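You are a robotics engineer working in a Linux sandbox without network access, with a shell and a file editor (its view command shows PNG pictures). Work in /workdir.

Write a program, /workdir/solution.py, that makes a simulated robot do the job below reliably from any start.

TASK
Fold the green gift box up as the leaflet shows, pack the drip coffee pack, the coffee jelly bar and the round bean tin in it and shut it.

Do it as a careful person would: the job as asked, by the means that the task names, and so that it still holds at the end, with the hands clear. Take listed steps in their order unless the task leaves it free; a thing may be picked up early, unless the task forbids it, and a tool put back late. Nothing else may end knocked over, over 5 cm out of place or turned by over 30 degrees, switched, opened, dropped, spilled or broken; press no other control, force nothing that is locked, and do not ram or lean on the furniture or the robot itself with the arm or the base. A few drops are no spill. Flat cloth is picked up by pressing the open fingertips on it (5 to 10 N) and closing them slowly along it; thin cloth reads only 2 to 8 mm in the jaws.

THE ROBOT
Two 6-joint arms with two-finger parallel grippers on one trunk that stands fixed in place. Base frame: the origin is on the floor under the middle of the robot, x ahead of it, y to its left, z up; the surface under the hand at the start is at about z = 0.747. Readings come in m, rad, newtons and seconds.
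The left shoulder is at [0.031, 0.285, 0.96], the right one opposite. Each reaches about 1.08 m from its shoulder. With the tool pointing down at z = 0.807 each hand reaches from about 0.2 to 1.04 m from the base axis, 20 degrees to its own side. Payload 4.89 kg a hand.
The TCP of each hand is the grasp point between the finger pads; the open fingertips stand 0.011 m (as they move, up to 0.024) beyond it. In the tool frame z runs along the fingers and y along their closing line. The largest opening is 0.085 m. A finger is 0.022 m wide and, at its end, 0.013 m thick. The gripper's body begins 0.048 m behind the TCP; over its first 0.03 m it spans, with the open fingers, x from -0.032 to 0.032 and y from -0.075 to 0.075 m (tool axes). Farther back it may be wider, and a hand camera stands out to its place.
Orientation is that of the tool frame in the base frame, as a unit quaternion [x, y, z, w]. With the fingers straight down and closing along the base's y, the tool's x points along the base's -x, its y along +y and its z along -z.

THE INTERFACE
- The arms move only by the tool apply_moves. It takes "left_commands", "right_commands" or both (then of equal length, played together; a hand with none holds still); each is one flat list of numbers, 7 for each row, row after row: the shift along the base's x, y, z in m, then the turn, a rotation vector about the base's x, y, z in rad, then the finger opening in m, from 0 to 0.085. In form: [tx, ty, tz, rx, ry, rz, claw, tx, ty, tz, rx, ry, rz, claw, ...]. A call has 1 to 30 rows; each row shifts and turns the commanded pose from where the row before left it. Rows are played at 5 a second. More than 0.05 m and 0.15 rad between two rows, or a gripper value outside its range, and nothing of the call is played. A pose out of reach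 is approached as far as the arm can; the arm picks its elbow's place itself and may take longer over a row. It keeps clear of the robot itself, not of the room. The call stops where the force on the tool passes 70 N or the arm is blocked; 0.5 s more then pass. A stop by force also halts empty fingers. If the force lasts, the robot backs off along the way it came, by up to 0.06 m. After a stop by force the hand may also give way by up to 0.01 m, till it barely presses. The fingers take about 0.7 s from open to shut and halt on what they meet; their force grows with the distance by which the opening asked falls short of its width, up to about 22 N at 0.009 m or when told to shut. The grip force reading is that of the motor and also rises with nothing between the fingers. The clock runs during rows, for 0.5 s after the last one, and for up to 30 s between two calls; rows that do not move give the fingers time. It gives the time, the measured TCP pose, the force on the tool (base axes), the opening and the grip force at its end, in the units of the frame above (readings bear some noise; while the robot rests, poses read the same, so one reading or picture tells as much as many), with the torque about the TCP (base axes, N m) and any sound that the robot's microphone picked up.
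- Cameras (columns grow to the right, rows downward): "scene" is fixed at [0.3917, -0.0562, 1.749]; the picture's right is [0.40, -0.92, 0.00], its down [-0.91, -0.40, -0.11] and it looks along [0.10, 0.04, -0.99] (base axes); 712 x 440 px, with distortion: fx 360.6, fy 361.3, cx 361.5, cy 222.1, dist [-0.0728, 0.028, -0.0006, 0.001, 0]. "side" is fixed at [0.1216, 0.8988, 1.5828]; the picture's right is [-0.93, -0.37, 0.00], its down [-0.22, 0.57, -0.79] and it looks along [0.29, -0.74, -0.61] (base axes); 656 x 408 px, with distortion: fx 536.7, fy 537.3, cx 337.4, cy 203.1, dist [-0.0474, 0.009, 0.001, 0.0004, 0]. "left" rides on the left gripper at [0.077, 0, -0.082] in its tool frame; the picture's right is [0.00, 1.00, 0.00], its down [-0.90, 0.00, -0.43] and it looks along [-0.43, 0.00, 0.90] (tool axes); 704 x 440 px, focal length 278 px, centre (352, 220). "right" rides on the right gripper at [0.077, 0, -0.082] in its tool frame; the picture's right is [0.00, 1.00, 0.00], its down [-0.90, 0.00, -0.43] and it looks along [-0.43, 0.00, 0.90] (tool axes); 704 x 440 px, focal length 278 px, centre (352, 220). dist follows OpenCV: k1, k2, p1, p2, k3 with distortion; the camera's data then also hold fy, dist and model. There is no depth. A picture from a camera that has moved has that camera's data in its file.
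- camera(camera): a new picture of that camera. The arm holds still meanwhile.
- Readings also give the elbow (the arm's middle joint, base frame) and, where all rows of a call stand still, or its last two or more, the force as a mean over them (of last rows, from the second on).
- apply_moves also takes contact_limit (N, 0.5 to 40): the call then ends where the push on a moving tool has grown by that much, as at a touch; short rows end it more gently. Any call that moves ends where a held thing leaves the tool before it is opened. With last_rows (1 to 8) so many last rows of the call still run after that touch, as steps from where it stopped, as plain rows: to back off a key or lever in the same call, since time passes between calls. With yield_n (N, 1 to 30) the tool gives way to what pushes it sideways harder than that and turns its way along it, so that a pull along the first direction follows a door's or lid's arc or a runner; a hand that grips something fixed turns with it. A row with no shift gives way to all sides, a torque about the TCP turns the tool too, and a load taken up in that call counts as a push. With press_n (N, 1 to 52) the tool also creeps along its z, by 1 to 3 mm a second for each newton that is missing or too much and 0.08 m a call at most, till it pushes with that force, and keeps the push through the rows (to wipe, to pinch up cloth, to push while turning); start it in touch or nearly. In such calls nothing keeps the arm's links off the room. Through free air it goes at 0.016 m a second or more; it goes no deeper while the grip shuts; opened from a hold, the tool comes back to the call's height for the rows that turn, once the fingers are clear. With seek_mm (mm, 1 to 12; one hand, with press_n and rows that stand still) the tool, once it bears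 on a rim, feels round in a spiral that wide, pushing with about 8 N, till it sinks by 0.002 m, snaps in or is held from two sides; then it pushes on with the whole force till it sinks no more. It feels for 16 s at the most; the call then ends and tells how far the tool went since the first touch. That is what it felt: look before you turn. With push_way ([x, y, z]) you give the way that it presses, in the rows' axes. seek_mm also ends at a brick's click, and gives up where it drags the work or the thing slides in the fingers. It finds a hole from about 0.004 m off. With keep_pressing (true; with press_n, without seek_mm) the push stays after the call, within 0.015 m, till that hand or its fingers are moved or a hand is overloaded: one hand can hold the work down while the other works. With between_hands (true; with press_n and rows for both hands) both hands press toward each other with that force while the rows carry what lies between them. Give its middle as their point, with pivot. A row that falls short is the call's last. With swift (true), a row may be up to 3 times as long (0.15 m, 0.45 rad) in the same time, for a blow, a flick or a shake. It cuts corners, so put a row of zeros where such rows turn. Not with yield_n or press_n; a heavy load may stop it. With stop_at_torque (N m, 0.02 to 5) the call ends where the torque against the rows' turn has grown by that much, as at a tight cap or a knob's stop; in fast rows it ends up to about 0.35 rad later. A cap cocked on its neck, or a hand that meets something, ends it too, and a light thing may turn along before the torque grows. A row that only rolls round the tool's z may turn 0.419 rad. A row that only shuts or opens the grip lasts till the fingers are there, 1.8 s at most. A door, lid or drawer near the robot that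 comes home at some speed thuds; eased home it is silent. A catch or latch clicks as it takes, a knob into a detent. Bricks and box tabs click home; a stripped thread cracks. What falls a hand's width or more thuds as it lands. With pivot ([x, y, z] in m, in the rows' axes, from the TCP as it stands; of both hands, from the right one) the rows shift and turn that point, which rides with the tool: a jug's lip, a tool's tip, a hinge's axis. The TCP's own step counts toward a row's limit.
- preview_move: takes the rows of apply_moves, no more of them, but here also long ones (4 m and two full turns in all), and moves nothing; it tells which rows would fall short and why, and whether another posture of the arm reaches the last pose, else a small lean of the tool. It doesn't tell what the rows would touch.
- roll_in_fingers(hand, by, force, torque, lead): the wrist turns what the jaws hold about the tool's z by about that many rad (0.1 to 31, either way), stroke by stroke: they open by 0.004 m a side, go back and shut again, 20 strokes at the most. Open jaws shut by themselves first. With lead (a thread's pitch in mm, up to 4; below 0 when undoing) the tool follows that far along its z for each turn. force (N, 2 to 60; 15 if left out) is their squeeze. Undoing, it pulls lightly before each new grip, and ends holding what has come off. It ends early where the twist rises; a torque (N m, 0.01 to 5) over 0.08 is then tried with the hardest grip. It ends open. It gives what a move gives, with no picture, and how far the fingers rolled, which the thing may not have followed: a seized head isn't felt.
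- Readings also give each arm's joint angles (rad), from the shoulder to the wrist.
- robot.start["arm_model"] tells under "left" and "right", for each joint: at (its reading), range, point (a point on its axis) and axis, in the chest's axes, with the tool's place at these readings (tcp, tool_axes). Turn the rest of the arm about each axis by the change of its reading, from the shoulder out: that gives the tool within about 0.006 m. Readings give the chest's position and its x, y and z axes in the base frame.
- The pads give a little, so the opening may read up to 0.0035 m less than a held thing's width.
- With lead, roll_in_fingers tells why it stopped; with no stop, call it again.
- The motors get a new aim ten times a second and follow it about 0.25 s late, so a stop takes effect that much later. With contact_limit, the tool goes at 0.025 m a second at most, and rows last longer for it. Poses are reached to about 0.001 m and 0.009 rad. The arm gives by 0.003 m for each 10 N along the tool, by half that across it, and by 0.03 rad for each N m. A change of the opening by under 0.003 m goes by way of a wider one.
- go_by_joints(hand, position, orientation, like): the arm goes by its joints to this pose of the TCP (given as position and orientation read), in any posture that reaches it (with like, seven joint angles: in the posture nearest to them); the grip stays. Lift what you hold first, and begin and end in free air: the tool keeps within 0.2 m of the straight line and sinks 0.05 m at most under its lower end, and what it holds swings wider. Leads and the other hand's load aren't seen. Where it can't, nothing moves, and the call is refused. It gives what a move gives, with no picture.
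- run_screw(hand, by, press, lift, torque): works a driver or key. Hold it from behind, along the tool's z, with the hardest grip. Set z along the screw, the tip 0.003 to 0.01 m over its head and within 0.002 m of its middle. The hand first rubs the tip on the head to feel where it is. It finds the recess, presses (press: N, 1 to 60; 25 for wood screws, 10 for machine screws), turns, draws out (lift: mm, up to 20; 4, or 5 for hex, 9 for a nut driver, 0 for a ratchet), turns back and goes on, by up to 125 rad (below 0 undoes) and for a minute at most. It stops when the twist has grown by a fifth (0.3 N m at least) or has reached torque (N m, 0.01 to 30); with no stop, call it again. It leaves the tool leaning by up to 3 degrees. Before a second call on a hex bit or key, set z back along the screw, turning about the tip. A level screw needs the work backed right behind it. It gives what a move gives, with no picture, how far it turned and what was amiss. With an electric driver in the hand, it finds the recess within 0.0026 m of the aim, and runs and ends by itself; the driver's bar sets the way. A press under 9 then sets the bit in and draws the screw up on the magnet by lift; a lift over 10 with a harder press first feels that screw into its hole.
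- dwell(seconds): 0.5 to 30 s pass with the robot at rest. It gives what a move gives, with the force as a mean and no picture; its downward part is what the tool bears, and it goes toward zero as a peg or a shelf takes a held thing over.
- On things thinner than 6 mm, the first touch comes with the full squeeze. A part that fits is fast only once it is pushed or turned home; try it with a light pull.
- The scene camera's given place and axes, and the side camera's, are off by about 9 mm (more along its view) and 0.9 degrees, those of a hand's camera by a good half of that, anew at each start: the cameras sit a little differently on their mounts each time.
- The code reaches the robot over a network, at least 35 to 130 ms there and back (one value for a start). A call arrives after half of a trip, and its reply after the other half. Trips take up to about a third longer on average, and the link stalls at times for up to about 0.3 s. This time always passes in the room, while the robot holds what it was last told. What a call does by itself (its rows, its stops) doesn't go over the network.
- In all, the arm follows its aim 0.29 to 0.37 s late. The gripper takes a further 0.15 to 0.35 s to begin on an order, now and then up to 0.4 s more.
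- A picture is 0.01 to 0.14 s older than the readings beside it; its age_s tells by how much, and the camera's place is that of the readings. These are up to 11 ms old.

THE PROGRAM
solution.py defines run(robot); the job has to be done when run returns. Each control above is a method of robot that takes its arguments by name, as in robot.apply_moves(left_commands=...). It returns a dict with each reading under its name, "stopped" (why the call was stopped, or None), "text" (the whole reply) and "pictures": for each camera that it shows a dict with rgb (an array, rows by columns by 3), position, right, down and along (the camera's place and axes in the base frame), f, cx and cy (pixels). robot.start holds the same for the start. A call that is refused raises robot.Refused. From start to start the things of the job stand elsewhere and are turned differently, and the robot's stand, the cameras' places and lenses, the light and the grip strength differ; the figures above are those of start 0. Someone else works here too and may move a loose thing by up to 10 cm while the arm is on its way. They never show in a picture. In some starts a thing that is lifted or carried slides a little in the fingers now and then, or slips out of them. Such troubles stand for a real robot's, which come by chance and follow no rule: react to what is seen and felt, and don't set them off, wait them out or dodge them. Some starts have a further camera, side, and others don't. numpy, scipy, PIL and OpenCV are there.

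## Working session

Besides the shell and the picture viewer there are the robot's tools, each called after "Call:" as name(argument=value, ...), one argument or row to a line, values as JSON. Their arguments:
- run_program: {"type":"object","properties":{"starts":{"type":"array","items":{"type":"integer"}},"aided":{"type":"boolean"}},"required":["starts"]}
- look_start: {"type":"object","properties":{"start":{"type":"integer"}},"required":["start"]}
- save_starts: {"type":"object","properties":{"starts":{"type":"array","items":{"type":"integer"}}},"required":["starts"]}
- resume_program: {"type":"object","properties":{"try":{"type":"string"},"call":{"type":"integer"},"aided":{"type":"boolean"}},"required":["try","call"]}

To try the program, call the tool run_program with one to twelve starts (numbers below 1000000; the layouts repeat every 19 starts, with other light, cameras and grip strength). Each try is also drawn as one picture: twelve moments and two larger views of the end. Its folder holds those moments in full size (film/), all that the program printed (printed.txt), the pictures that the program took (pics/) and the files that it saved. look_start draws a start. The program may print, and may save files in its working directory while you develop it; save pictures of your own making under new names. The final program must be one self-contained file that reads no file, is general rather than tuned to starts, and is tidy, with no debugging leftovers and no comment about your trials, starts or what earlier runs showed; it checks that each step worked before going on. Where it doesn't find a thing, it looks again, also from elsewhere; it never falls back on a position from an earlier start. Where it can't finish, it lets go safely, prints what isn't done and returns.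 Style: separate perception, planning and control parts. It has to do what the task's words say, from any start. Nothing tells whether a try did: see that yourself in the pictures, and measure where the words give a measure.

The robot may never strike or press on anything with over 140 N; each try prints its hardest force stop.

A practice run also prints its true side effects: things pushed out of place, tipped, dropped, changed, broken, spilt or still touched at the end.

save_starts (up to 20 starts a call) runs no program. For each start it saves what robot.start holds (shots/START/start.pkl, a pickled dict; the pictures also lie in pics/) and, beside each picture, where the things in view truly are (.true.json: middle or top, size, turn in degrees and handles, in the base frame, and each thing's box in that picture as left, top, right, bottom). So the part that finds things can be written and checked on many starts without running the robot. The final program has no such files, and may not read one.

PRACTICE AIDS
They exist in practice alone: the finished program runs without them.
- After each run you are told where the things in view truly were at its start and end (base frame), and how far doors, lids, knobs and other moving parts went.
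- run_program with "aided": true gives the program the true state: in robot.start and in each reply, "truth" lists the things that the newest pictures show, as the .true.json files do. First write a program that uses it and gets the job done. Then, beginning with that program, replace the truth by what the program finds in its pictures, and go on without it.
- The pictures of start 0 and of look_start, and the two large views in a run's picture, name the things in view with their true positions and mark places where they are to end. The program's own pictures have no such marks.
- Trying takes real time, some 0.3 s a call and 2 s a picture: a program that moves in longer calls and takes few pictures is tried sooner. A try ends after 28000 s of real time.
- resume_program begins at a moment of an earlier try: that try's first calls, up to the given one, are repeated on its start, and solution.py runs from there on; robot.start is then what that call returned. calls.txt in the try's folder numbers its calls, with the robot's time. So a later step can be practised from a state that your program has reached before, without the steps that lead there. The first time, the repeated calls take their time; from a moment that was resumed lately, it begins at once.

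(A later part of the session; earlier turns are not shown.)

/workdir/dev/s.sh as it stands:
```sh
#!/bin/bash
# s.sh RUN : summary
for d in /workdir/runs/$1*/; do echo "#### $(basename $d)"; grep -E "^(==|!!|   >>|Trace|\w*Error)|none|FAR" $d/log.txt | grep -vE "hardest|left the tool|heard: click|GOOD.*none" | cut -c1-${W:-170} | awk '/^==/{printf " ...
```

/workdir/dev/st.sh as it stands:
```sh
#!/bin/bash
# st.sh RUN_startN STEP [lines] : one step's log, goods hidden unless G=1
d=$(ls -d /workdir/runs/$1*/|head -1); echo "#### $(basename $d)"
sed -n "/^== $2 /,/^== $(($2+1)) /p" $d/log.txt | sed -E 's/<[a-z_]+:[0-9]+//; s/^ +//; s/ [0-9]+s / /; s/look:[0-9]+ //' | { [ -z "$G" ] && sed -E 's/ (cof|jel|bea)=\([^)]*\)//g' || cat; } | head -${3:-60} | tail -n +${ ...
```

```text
truly, at the end (base frame, m): green gift box middle [0.613, 0.069, 0.748], turned -91.0 degrees; drip coffee pack middle [0.609, 0.119, 0.76], turned 0.0 degrees; coffee jelly bar middle [0.611, 0.011, 0.759], turned 1.0 degrees; green gift box left wall top middle [0.614, 0.158, 0.812], turned to 88.6 degrees (shut 90.0, open 0.0); green gift box right wall top middle [0.611, -0.02, 0.812], turned to 88.5 degrees (shut 90.0, open 0.0); green gift box left lid wing middle [0.614, 0.152, 0.788], turned to 89.0 degrees (shut 90.0, open 0.0); green gift box right lid wing middle [0.611, -0.014, 0.788], turned to 89.0 degrees (shut 90.0, open 0.0); green gift box left outer wall middle [0.614, 0.16, 0.78], turned to 89.6 degrees (shut 90.0, open 0.0); green gift box right outer wall middle [0.611, -0.022, 0.78], turned to 89.6 degrees (shut 90.0, open 0.0); green gift box left inner wall middle [0.614, 0.155, 0.781], turned to 90.7 degrees (shut 90.0, open 0.0); green gift box left front ear middle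 [0.582, 0.158, 0.779], turned to 89.5 degrees (shut 90.0, open 0.0); green gift box right inner wall middle [0.611, -0.017, 0.781], turned to 90.8 degrees (shut 90.0, open 0.0); green gift box left back ear middle [0.645, 0.157, 0.778], turned to 89.5 degrees (shut 90.0, open 0.0); green gift box right back ear middle [0.642, -0.02, 0.778], turned to 89.5 degrees (shut 90.0, open 0.0); green gift box right front ear middle [0.579, -0.019, 0.779], turned to 89.5 degrees (shut 90.0, open 0.0); green gift box lid middle [0.614, 0.069, 0.812], turned to 89.9 degrees (shut 90.0, open 0.0)
truly, parts that move: green gift box left inner wall turns from 90 (shut) to 0 (open) degrees: -0 at the start, -0 to 105.5 on the way, 90.7 at the end; green gift box left wall top turns from 90 (shut) to 0 (open) degrees: -0 at the start, -0 to 103 on the way, 88.6 at the end; green gift box left front ear turns from 90 (shut) to 0 (open) degrees: 0 at the start, -0.1 to 134.2 on the way, 89.5 at the end; green gift box left outer wall turns from 90 (shut) to 0 (open) degrees: 0 at the start, -0.5 to 91.1 on the way, 89.6 at the end; green gift box right front ear turns from 90 (shut) to 0 (open) degrees: -0 at the start, -0 to 135.4 on the way, 89.5 at the end; green gift box front wall turns from 90 (shut) to 0 (open) degrees: 0 at the start, -25.3 to 136.4 on the way, 88.6 at the end; green gift box left back ear turns from 90 (shut) to 0 (open) degrees: 0 at the start, 0 to 138.2 on the way, 89.5 at the end; green gift box right outer wall turns from 90 (shut) to 0 (open) degrees: -0 at the start, -0.4 to 92.1 on the way, 89.6 at the end
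END

start 32: the program ran to its end; ended at 783 s after 524 calls; force stops 0; side effects: none; picture: runs/050_start32/film.png
truly, at the start (base frame, m): green gift box middle [0.715, 0.079, 0.748], turned -129.0 degrees; drip coffee pack middle [0.646, 0.267, 0.758], turned -55.0 degrees; green gift box inside top [0.718, 0.076, 0.749], turned -129.0 degrees; coffee jelly bar middle [0.861, 0.333, 0.757], turned -118.0 degrees; round bean tin middle [0.728, -0.373, 0.758], turned -95.0 degrees; green gift box right inner wall middle [0.596, -0.071, 0.748], turned to 0.0 degrees (shut 90.0, open 0.0); green gift box right wall top middle [0.617, -0.045, 0.748], turned to 0.0 degrees (shut 90.0, open 0.0); green gift box right back ear middle [0.712, -0.064, 0.748], turned to 0.0 degrees (shut 90.0, open 0.0); green gift box left front ear middle [0.718, 0.221, 0.748], turned to -0.0 degrees (shut 90.0, open 0.0); green gift box right lid wing middle [0.786, -0.114, 0.748], turned to 0.0 degrees (shut 90.0, open 0.0); green gift box right outer wall middle [0.638, -0.018, 0.748], turned to -0.0 degrees (shut 90.0, open 0.0); green gift box front wall middle [0.646, 0.133, 0.748], turned to 0.0 degrees (shut 90.0, open 0.0); green gift box right front ear middle [0.577, 0.044, 0.748], turned to -0.0 degrees (shut 90.0, open 0.0); green gift box left outer wall middle [0.791, 0.175, 0.748], turned to -0.0 degrees (shut 90.0, open 0.0); green gift box left wall top middle [0.813, 0.202, 0.748], turned to 0.0 degrees (shut 90.0, open 0.0); green gift box back wall middle [0.784, 0.024, 0.748], turned to -0.0 degrees (shut 90.0, open 0.0)
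truly, at the end (base frame, m): round bean tin middle [0.662, 0.058, 0.76], turned -101.0 degrees; green gift box right wall top middle [0.659, -0.023, 0.812], turned to 88.3 degrees (shut 90.0, open 0.0); green gift box left wall top middle [0.663, 0.155, 0.812], turned to 88.3 degrees (shut 90.0, open 0.0); green gift box right lid wing middle [0.657, -0.017, 0.788], turned to 89.0 degrees (shut 90.0, open 0.0); green gift box left lid wing middle [0.661, 0.149, 0.788], turned to 89.0 degrees (shut 90.0, open 0.0); green gift box right outer wall middle [0.659, -0.025, 0.78], turned to 89.6 degrees (shut 90.0, open 0.0); green gift box left outer wall middle [0.663, 0.157, 0.78], turned to 89.6 degrees (shut 90.0, open 0.0); green gift box right inner wall middle [0.659, -0.02, 0.781], turned to 91.1 degrees (shut 90.0, open 0.0); green gift box left inner wall middle [0.663, 0.152, 0.781], turned to 91.0 degrees (shut 90.0, open 0.0); green gift box left front ear middle [0.631, 0.156, 0.779], turned to 89.5 degrees (shut 90.0, open 0.0); green gift box left back ear middle [0.693, 0.154, 0.778], turned to 89.5 degrees (shut 90.0, open 0.0); green gift box lid middle [0.661, 0.066, 0.812], turned to 88.3 degrees (shut 90.0, open 0.0); green gift box tuck flap middle [0.606, 0.067, 0.784], turned to 91.2 degrees (shut 90.0, open 0.0); green gift box back wall middle [0.716, 0.065, 0.78], turned to 91.2 degrees (shut 90.0, open 0.0); green gift box front wall middle [0.604, 0.068, 0.78], turned to 88.7 degrees (shut 90.0, open 0.0)
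truly, parts that move: green gift box right inner wall turns from 90 (shut) to 0 (open) degrees: 0 at the start, 0 to 105.9 on the way, 91.1 at the end; green gift box right wall top turns from 90 (shut) to 0 (open) degrees: 0 at the start, 0 to 102.2 on the way, 88.3 at the end; green gift box right back ear turns from 90 (shut) to 0 (open) degrees: 0 at the start, 0 to 137.6 on the way, 89.5 at the end; green gift box left front ear turns from 90 (shut) to 0 (open) degrees: -0 at the start, -0 to 135.5 on the way, 89.5 at the end; green gift box right lid wing turns from 90 (shut) to 0 (open) degrees: 0 at the start, -9.1 to 94.4 on the way, 89 at the end; green gift box right outer wall turns from 90 (shut) to 0 (open) degrees: -0 at the start, -0 to 90.4 on the way, 89.6 at the end; green gift box front wall turns from 90 (shut) to 0 (open) degrees: 0 at the start, -26 to 136 on the way, 88.7 at the end; green gift box right front ear turns from 90 (shut) to 0 (open) degrees: -0 at the start, -0 to 133.3 on the way, 89.5 at the end
END

start 33: the program ran to its end; ended at 688 s after 443 calls; force stops 0; side effects: none; picture: runs/050_start33/film.png
truly, at the start (base frame, m): green gift box middle [0.748, -0.01, 0.748], turned -36.0 degrees; drip coffee pack middle [0.669, 0.207, 0.758], turned 22.0 degrees; green gift box inside top [0.75, -0.007, 0.749], turned -36.0 degrees; coffee jelly bar middle [0.822, 0.326, 0.757], turned -119.0 degrees; round bean tin middle [0.707, -0.296, 0.758], turned -104.0 degrees; green gift box front wall middle [0.696, -0.081, 0.748], turned to 0.0 degrees (shut 90.0, open 0.0); green gift box left lid wing middle [0.765, 0.194, 0.748], turned to 0.0 degrees (shut 90.0, open 0.0); green gift box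 right front ear middle [0.788, -0.147, 0.748], turned to -0.0 degrees (shut 90.0, open 0.0); green gift box left back ear middle [0.707, 0.126, 0.748], turned to 0.0 degrees (shut 90.0, open 0.0); green gift box left inner wall middle [0.593, 0.102, 0.748], turned to -0.0 degrees (shut 90.0, open 0.0); green gift box left front ear middle [0.605, -0.013, 0.748], turned to -0.0 degrees (shut 90.0, open 0.0); green gift box left wall top middle [0.621, 0.082, 0.748], turned to -0.0 degrees (shut 90.0, open 0.0); green gift box left outer wall middle [0.648, 0.062, 0.748], turned to -0.0 degrees (shut 90.0, open 0.0); green gift box lid middle [0.851, 0.131, 0.748], turned to -0.0 degrees (shut 90.0, open 0.0); green gift box right outer wall middle [0.847, -0.083, 0.748], turned to -0.0 degrees (shut 90.0, open 0.0); green gift box tuck flap middle [0.9, 0.198, 0.748], turned to -0.0 degrees (shut 90.0, open 0.0)
truly, at the end (base frame, m): green gift box middle [0.623, 0.066, 0.748], turned -91.0 degrees; drip coffee pack middle [0.67, 0.415, 0.758], turned -1.0 degrees; green gift box inside top [0.627, 0.066, 0.749], turned -91.0 degrees; coffee jelly bar middle [0.817, 0.384, 0.757], turned -180.0 degrees; round bean tin middle [0.707, -0.296, 0.758], turned -104.0 degrees; green gift box right lid wing middle [0.685, -0.042, 0.868], turned to -1.1 degrees (shut 90.0, open 0.0); green gift box left lid wing middle [0.688, 0.172, 0.868], turned to 0.2 degrees (shut 90.0, open 0.0); green gift box right inner wall middle [0.619, -0.109, 0.783], turned to -45.4 degrees (shut 90.0, open 0.0); green gift box right wall top middle [0.62, -0.076, 0.79], turned to -8.6 degrees (shut 90.0, open 0.0); green gift box tuck flap middle [0.692, 0.065, 0.95], turned to 0.2 degrees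 (shut 90.0, open 0.0); green gift box left wall top middle [0.624, 0.155, 0.812], turned to 88.4 degrees (shut 90.0, open 0.0); green gift box right outer wall middle [0.62, -0.049, 0.768], turned to 39.4 degrees (shut 90.0, open 0.0); green gift box left outer wall middle [0.624, 0.157, 0.78], turned to 89.6 degrees (shut 90.0, open 0.0); green gift box right back ear middle [0.654, -0.026, 0.78], turned to 82.1 degrees (shut 90.0, open 0.0); green gift box left inner wall middle [0.624, 0.152, 0.781], turned to 90.9 degrees (shut 90.0, open 0.0); green gift box left back ear middle [0.657, 0.154, 0.78], turned to 89.5 degrees (shut 90.0, open 0.0)
truly, parts that move: green gift box front wall turns from 90 (shut) to 0 (open) degrees: 0 at the start, -23.8 to 136.6 on the way, 89.5 at the end; green gift box left lid wing turns from 90 (shut) to 0 (open) degrees: 0 at the start, 0 to 0.3 on the way, 0.2 at the end; green gift box right front ear turns from 90 (shut) to 0 (open) degrees: -0 at the start, -0 to 171.8 on the way, 91.7 at the end; green gift box left back ear turns from 90 (shut) to 0 (open) degrees: 0 at the start, 0 to 137.9 on the way, 89.5 at the end; green gift box left inner wall turns from 90 (shut) to 0 (open) degrees: -0 at the start, -0 to 106.8 on the way, 90.9 at the end; green gift box left front ear turns from 90 (shut) to 0 (open) degrees: -0 at the start, -0 to 133.4 on the way, 89.5 at the end; green gift box left wall top turns from 90 (shut) to 0 (open) degrees: -0 at the start, -0.1 to 103 on the way, 88.4 at the end; green gift box left outer wall turns from 90 (shut) to 0 (open) degrees: -0 at the start, -0.6 to 91.1 on the way, 89.6 at the end
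FAILED roll the right wall over

start 34: the program ran to its end; ended at 727 s after 470 calls; force stops 0; side effects: none; picture: runs/050_start34/film.png
truly, at the start (base frame, m): green gift box middle [0.583, 0.046, 0.748], turned -78.0 degrees; drip coffee pack middle [0.548, 0.461, 0.758], turned -125.0 degrees; green gift box inside top [0.587, 0.047, 0.749], turned -78.0 degrees; coffee jelly bar middle [0.465, 0.262, 0.757], turned -102.0 degrees; round bean tin middle [0.531, -0.242, 0.758], turned 24.0 degrees; green gift box right wall top middle [0.615, -0.108, 0.748], turned to 0.0 degrees (shut 90.0, open 0.0); green gift box right inner wall middle [0.622, -0.141, 0.748], turned to 0.0 degrees (shut 90.0, open 0.0); green gift box right outer wall middle [0.608, -0.074, 0.748], turned to -0.0 degrees (shut 90.0, open 0.0); green gift box left inner wall middle [0.544, 0.233, 0.748], turned to 0.0 degrees (shut 90.0, open 0.0); green gift box right front ear middle [0.521, -0.082, 0.748], turned to -0.0 degrees (shut 90.0, open 0.0); green gift box right back ear middle [0.691, -0.047, 0.748], turned to 0.0 degrees (shut 90.0, open 0.0); green gift box left wall top middle [0.551, 0.2, 0.748], turned to 0.0 degrees (shut 90.0, open 0.0); green gift box left outer wall middle [0.558, 0.167, 0.748], turned to -0.0 degrees (shut 90.0, open 0.0); green gift box front wall middle [0.497, 0.028, 0.748], turned to 0.0 degrees (shut 90.0, open 0.0); green gift box right lid wing middle [0.777, -0.023, 0.748], turned to 0.0 degrees (shut 90.0, open 0.0); green gift box back wall middle [0.669, 0.064, 0.748], turned to -0.0 degrees (shut 90.0, open 0.0)
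truly, at the end (base frame, m): green gift box middle [0.549, 0.069, 0.748], turned -92.0 degrees; drip coffee pack middle [0.547, 0.121, 0.76], turned 178.0 degrees; green gift box inside top [0.553, 0.069, 0.749], turned -92.0 degrees; coffee jelly bar middle [0.541, 0.011, 0.759], turned 176.0 degrees; round bean tin middle [0.55, 0.059, 0.76], turned 22.0 degrees; green gift box left wall top middle [0.552, 0.158, 0.812], turned to 88.3 degrees (shut 90.0, open 0.0); green gift box right wall top middle [0.545, -0.019, 0.812], turned to 89.2 degrees (shut 90.0, open 0.0); green gift box left lid wing middle [0.551, 0.152, 0.787], turned to 89.0 degrees (shut 90.0, open 0.0); green gift box left outer wall middle [0.552, 0.16, 0.78], turned to 89.6 degrees (shut 90.0, open 0.0); green gift box right lid wing middle [0.545, -0.014, 0.787], turned to 89.0 degrees (shut 90.0, open 0.0); green gift box right outer wall middle [0.545, -0.022, 0.78], turned to 89.6 degrees (shut 90.0, open 0.0); green gift box left inner wall middle [0.552, 0.155, 0.781], turned to 91.1 degrees (shut 90.0, open 0.0); green gift box left front ear middle [0.52, 0.159, 0.779], turned to 89.5 degrees (shut 90.0, open 0.0); green gift box right inner wall middle [0.546, -0.017, 0.781], turned to 90.1 degrees (shut 90.0, open 0.0); green gift box left back ear middle [0.582, 0.157, 0.778], turned to 89.5 degrees (shut 90.0, open 0.0); green gift box right back ear middle [0.576, -0.02, 0.778], turned to 89.5 degrees (shut 90.0, open 0.0)
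truly, parts that move: green gift box right wall top turns from 90 (shut) to 0 (open) degrees: 0 at the start, 0 to 103.8 on the way, 89.2 at the end; green gift box right inner wall turns from 90 (shut) to 0 (open) degrees: 0 at the start, 0 to 94.1 on the way, 90.1 at the end; green gift box right outer wall turns from 90 (shut) to 0 (open) degrees: -0 at the start, -0.5 to 90.4 on the way, 89.6 at the end; green gift box left inner wall turns from 90 (shut) to 0 (open) degrees: 0 at the start, 0 to 94.5 on the way, 91.1 at the end; green gift box right front ear turns from 90 (shut) to 0 (open) degrees: -0 at the start, -0 to 134.6 on the way, 89.5 at the end; green gift box right back ear turns from 90 (shut) to 0 (open) degrees: 0 at the start, 0 to 137.5 on the way, 89.5 at the end; green gift box left wall top turns from 90 (shut) to 0 (open) degrees: 0 at the start, 0 to 103.7 on the way, 88.3 at the end; green gift box left outer wall turns from 90 (shut) to 0 (open) degrees: -0 at the start, -0.4 to 90.4 on the way, 89.6 at the end
END

start 37: the program ran to its end; ended at 758 s after 482 calls; force stops 0; side effects: none; picture: runs/050_start37/film.png
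truly, at the start (base frame, m): green gift box middle [0.549, 0.041, 0.748], turned -150.0 degrees; drip coffee pack middle [0.638, 0.278, 0.758], turned 162.0 degrees; green gift box inside top [0.551, 0.038, 0.749], turned -150.0 degrees; coffee jelly bar middle [0.491, 0.367, 0.757], turned 136.0 degrees; round bean tin middle [0.599, -0.309, 0.758], turned 116.0 degrees; green gift box lid middle [0.637, -0.109, 0.748], turned to -0.0 degrees (shut 90.0, open 0.0); green gift box tuck flap middle [0.68, -0.181, 0.748], turned to -0.0 degrees (shut 90.0, open 0.0); green gift box right lid wing middle [0.546, -0.164, 0.748], turned to 0.0 degrees (shut 90.0, open 0.0); green gift box back wall middle [0.593, -0.034, 0.748], turned to -0.0 degrees (shut 90.0, open 0.0); green gift box left lid wing middle [0.73, -0.056, 0.748], turned to 0.0 degrees (shut 90.0, open 0.0); green gift box right back ear middle [0.495, -0.09, 0.748], turned to 0.0 degrees (shut 90.0, open 0.0); green gift box left back ear middle [0.69, 0.024, 0.748], turned to 0.0 degrees (shut 90.0, open 0.0); green gift box right outer wall middle [0.443, -0.021, 0.748], turned to -0.0 degrees (shut 90.0, open 0.0); green gift box right wall top middle [0.413, -0.038, 0.748], turned to -0.0 degrees (shut 90.0, open 0.0); green gift box left outer wall middle [0.655, 0.104, 0.748], turned to -0.0 degrees (shut 90.0, open 0.0); green gift box right inner wall middle [0.384, -0.056, 0.748], turned to -0.0 degrees (shut 90.0, open 0.0)
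truly, at the end (base frame, m): green gift box middle [0.541, 0.07, 0.748], turned -91.0 degrees; drip coffee pack middle [0.542, 0.12, 0.76], turned 179.0 degrees; green gift box inside top [0.545, 0.07, 0.749], turned -91.0 degrees; coffee jelly bar middle [0.543, 0.01, 0.759], turned 179.0 degrees; round bean tin middle [0.538, 0.062, 0.76], turned 116.0 degrees; green gift box left wall top middle [0.542, 0.159, 0.812], turned to 88.2 degrees (shut 90.0, open 0.0); green gift box right wall top middle [0.54, -0.019, 0.812], turned to 87.4 degrees (shut 90.0, open 0.0); green gift box left lid wing middle [0.541, 0.153, 0.789], turned to 89.0 degrees (shut 90.0, open 0.0); green gift box right lid wing middle [0.539, -0.013, 0.789], turned to 89.0 degrees (shut 90.0, open 0.0); green gift box left outer wall middle [0.542, 0.161, 0.78], turned to 89.6 degrees (shut 90.0, open 0.0); green gift box right outer wall middle [0.54, -0.021, 0.78], turned to 89.6 degrees (shut 90.0, open 0.0); green gift box left inner wall middle [0.542, 0.156, 0.781], turned to 91.2 degrees (shut 90.0, open 0.0); green gift box left front ear middle [0.51, 0.159, 0.779], turned to 89.5 degrees (shut 90.0, open 0.0); green gift box right inner wall middle [0.54, -0.016, 0.781], turned to 92.0 degrees (shut 90.0, open 0.0); green gift box left back ear middle [0.573, 0.158, 0.778], turned to 89.5 degrees (shut 90.0, open 0.0); green gift box right back ear middle [0.571, -0.019, 0.778], turned to 89.5 degrees (shut 90.0, open 0.0)
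truly, parts that move: green gift box lid turns from 90 (shut) to 0 (open) degrees: -0 at the start, -10 to 88.6 on the way, 88.6 at the end; green gift box tuck flap turns from 90 (shut) to 0 (open) degrees: -0 at the start, -0 to 136.9 on the way, 90.8 at the end; green gift box right lid wing turns from 90 (shut) to 0 (open) degrees: 0 at the start, -9.9 to 95.7 on the way, 89 at the end; green gift box back wall turns from 90 (shut) to 0 (open) degrees: -0 at the start, -0 to 90.2 on the way, 90.2 at the end; green gift box left lid wing turns from 90 (shut) to 0 (open) degrees: 0 at the start, 0 to 92.2 on the way, 89 at the end; green gift box right back ear turns from 90 (shut) to 0 (open) degrees: 0 at the start, 0 to 142.1 on the way, 89.5 at the end; green gift box left back ear turns from 90 (shut) to 0 (open) degrees: 0 at the start, 0 to 137.2 on the way, 89.5 at the end; green gift box right outer wall turns from 90 (shut) to 0 (open) degrees: -0 at the start, -0 to 90.4 on the way, 89.6 at the end
END
```

```bash
cd /workdir; dev/s.sh 050
```

```text
#### 050_start19
0@0 1@15 2@58 3@101 4@121 5@156 6@180 7@208 8@223 9@248 10@285 11@319 12@338 13@376 14@414 15@444 16@480 end@489 
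#### 050_start21
0@0 1@15 
!! Trying again: the coffee jelly bar does not stay where it is.
!! Trying again: the coffee jelly bar does not stay where it is.
2@95 3@138 4@158 5@193 6@217 7@245 8@260 9@285 10@322 11@355 12@355 13@393 14@431 15@461 16@497 end@506 
#### 050_start23
0@0 1@15 
!! Trying again: the coffee jelly bar does not stay where it is.
2@93 3@136 4@156 5@191 6@215 7@243 8@258 9@283 10@321 11@354 12@354 13@392 14@430 15@460 16@496 end@505 
#### 050_start24
0@0 1@15 2@18 3@61 4@82 5@117 6@141 7@169 8@184 9@209 10@247 11@280 12@280 13@318 
!! Trying again: the coffee jelly bar does not stay where it is.
   >> left hand out of reach, approached as far as the arm can: row 1 (row 1: joint 3 at its end (1 is at the shoulder); short by 0.023 m and 0.0 rad)
!! FAILED pack the coffee jelly bar a pose was out of reach

#### 050_start26
0@0 1@15 2@68 3@111 4@131 5@166 6@190 7@218 8@233 9@258 10@296 11@329 12@329 13@367 14@428 15@458 16@494 end@503 
#### 050_start27
0@0 1@15 2@63 3@132 4@152 5@187 6@211 7@239 8@254 9@279 10@317 11@350 12@350 13@388 14@426 15@463 16@499 end@508 
#### 050_start32
0@0 1@15 
!! Trying again: the coffee jelly bar does not stay where it is.
2@89 3@132 4@152 5@187 6@211 7@239 8@254 9@279 10@317 11@349 12@349 13@387 
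   >> heard: thud
14@449 15@479 16@515 end@524 
#### 050_start33
0@0 1@15 2@58 3@114 4@134 5@169 6@193 7@221 8@236 
LOOK 261 look:1107<raise_side:1391 FAR ag0.31 d1.5 e(1.9,-13.9,0.9) rfe=81/101 ro=45/66 rb=8/-12 ri=-1/-54
9@265 10@302 
!! Trying again: the right tabs did not click home.
!! Trying again: the right tabs did not click home.
!! Trying again: the right tabs did not click home.
!! Trying again: the right tabs did not click home.
!! FAILED roll the right wall over it failed at every try

#### 050_start34
0@0 1@15 2@58 3@101 4@121 5@156 6@180 7@208 8@223 9@248 10@286 11@319 12@319 13@357 14@395 15@425 16@461 end@470 
#### 050_start37
0@0 1@15 2@58 3@114 4@134 5@169 6@193 7@221 8@236 9@261 10@299 11@331 12@331 13@369 14@407 15@437 16@473 end@482 
```

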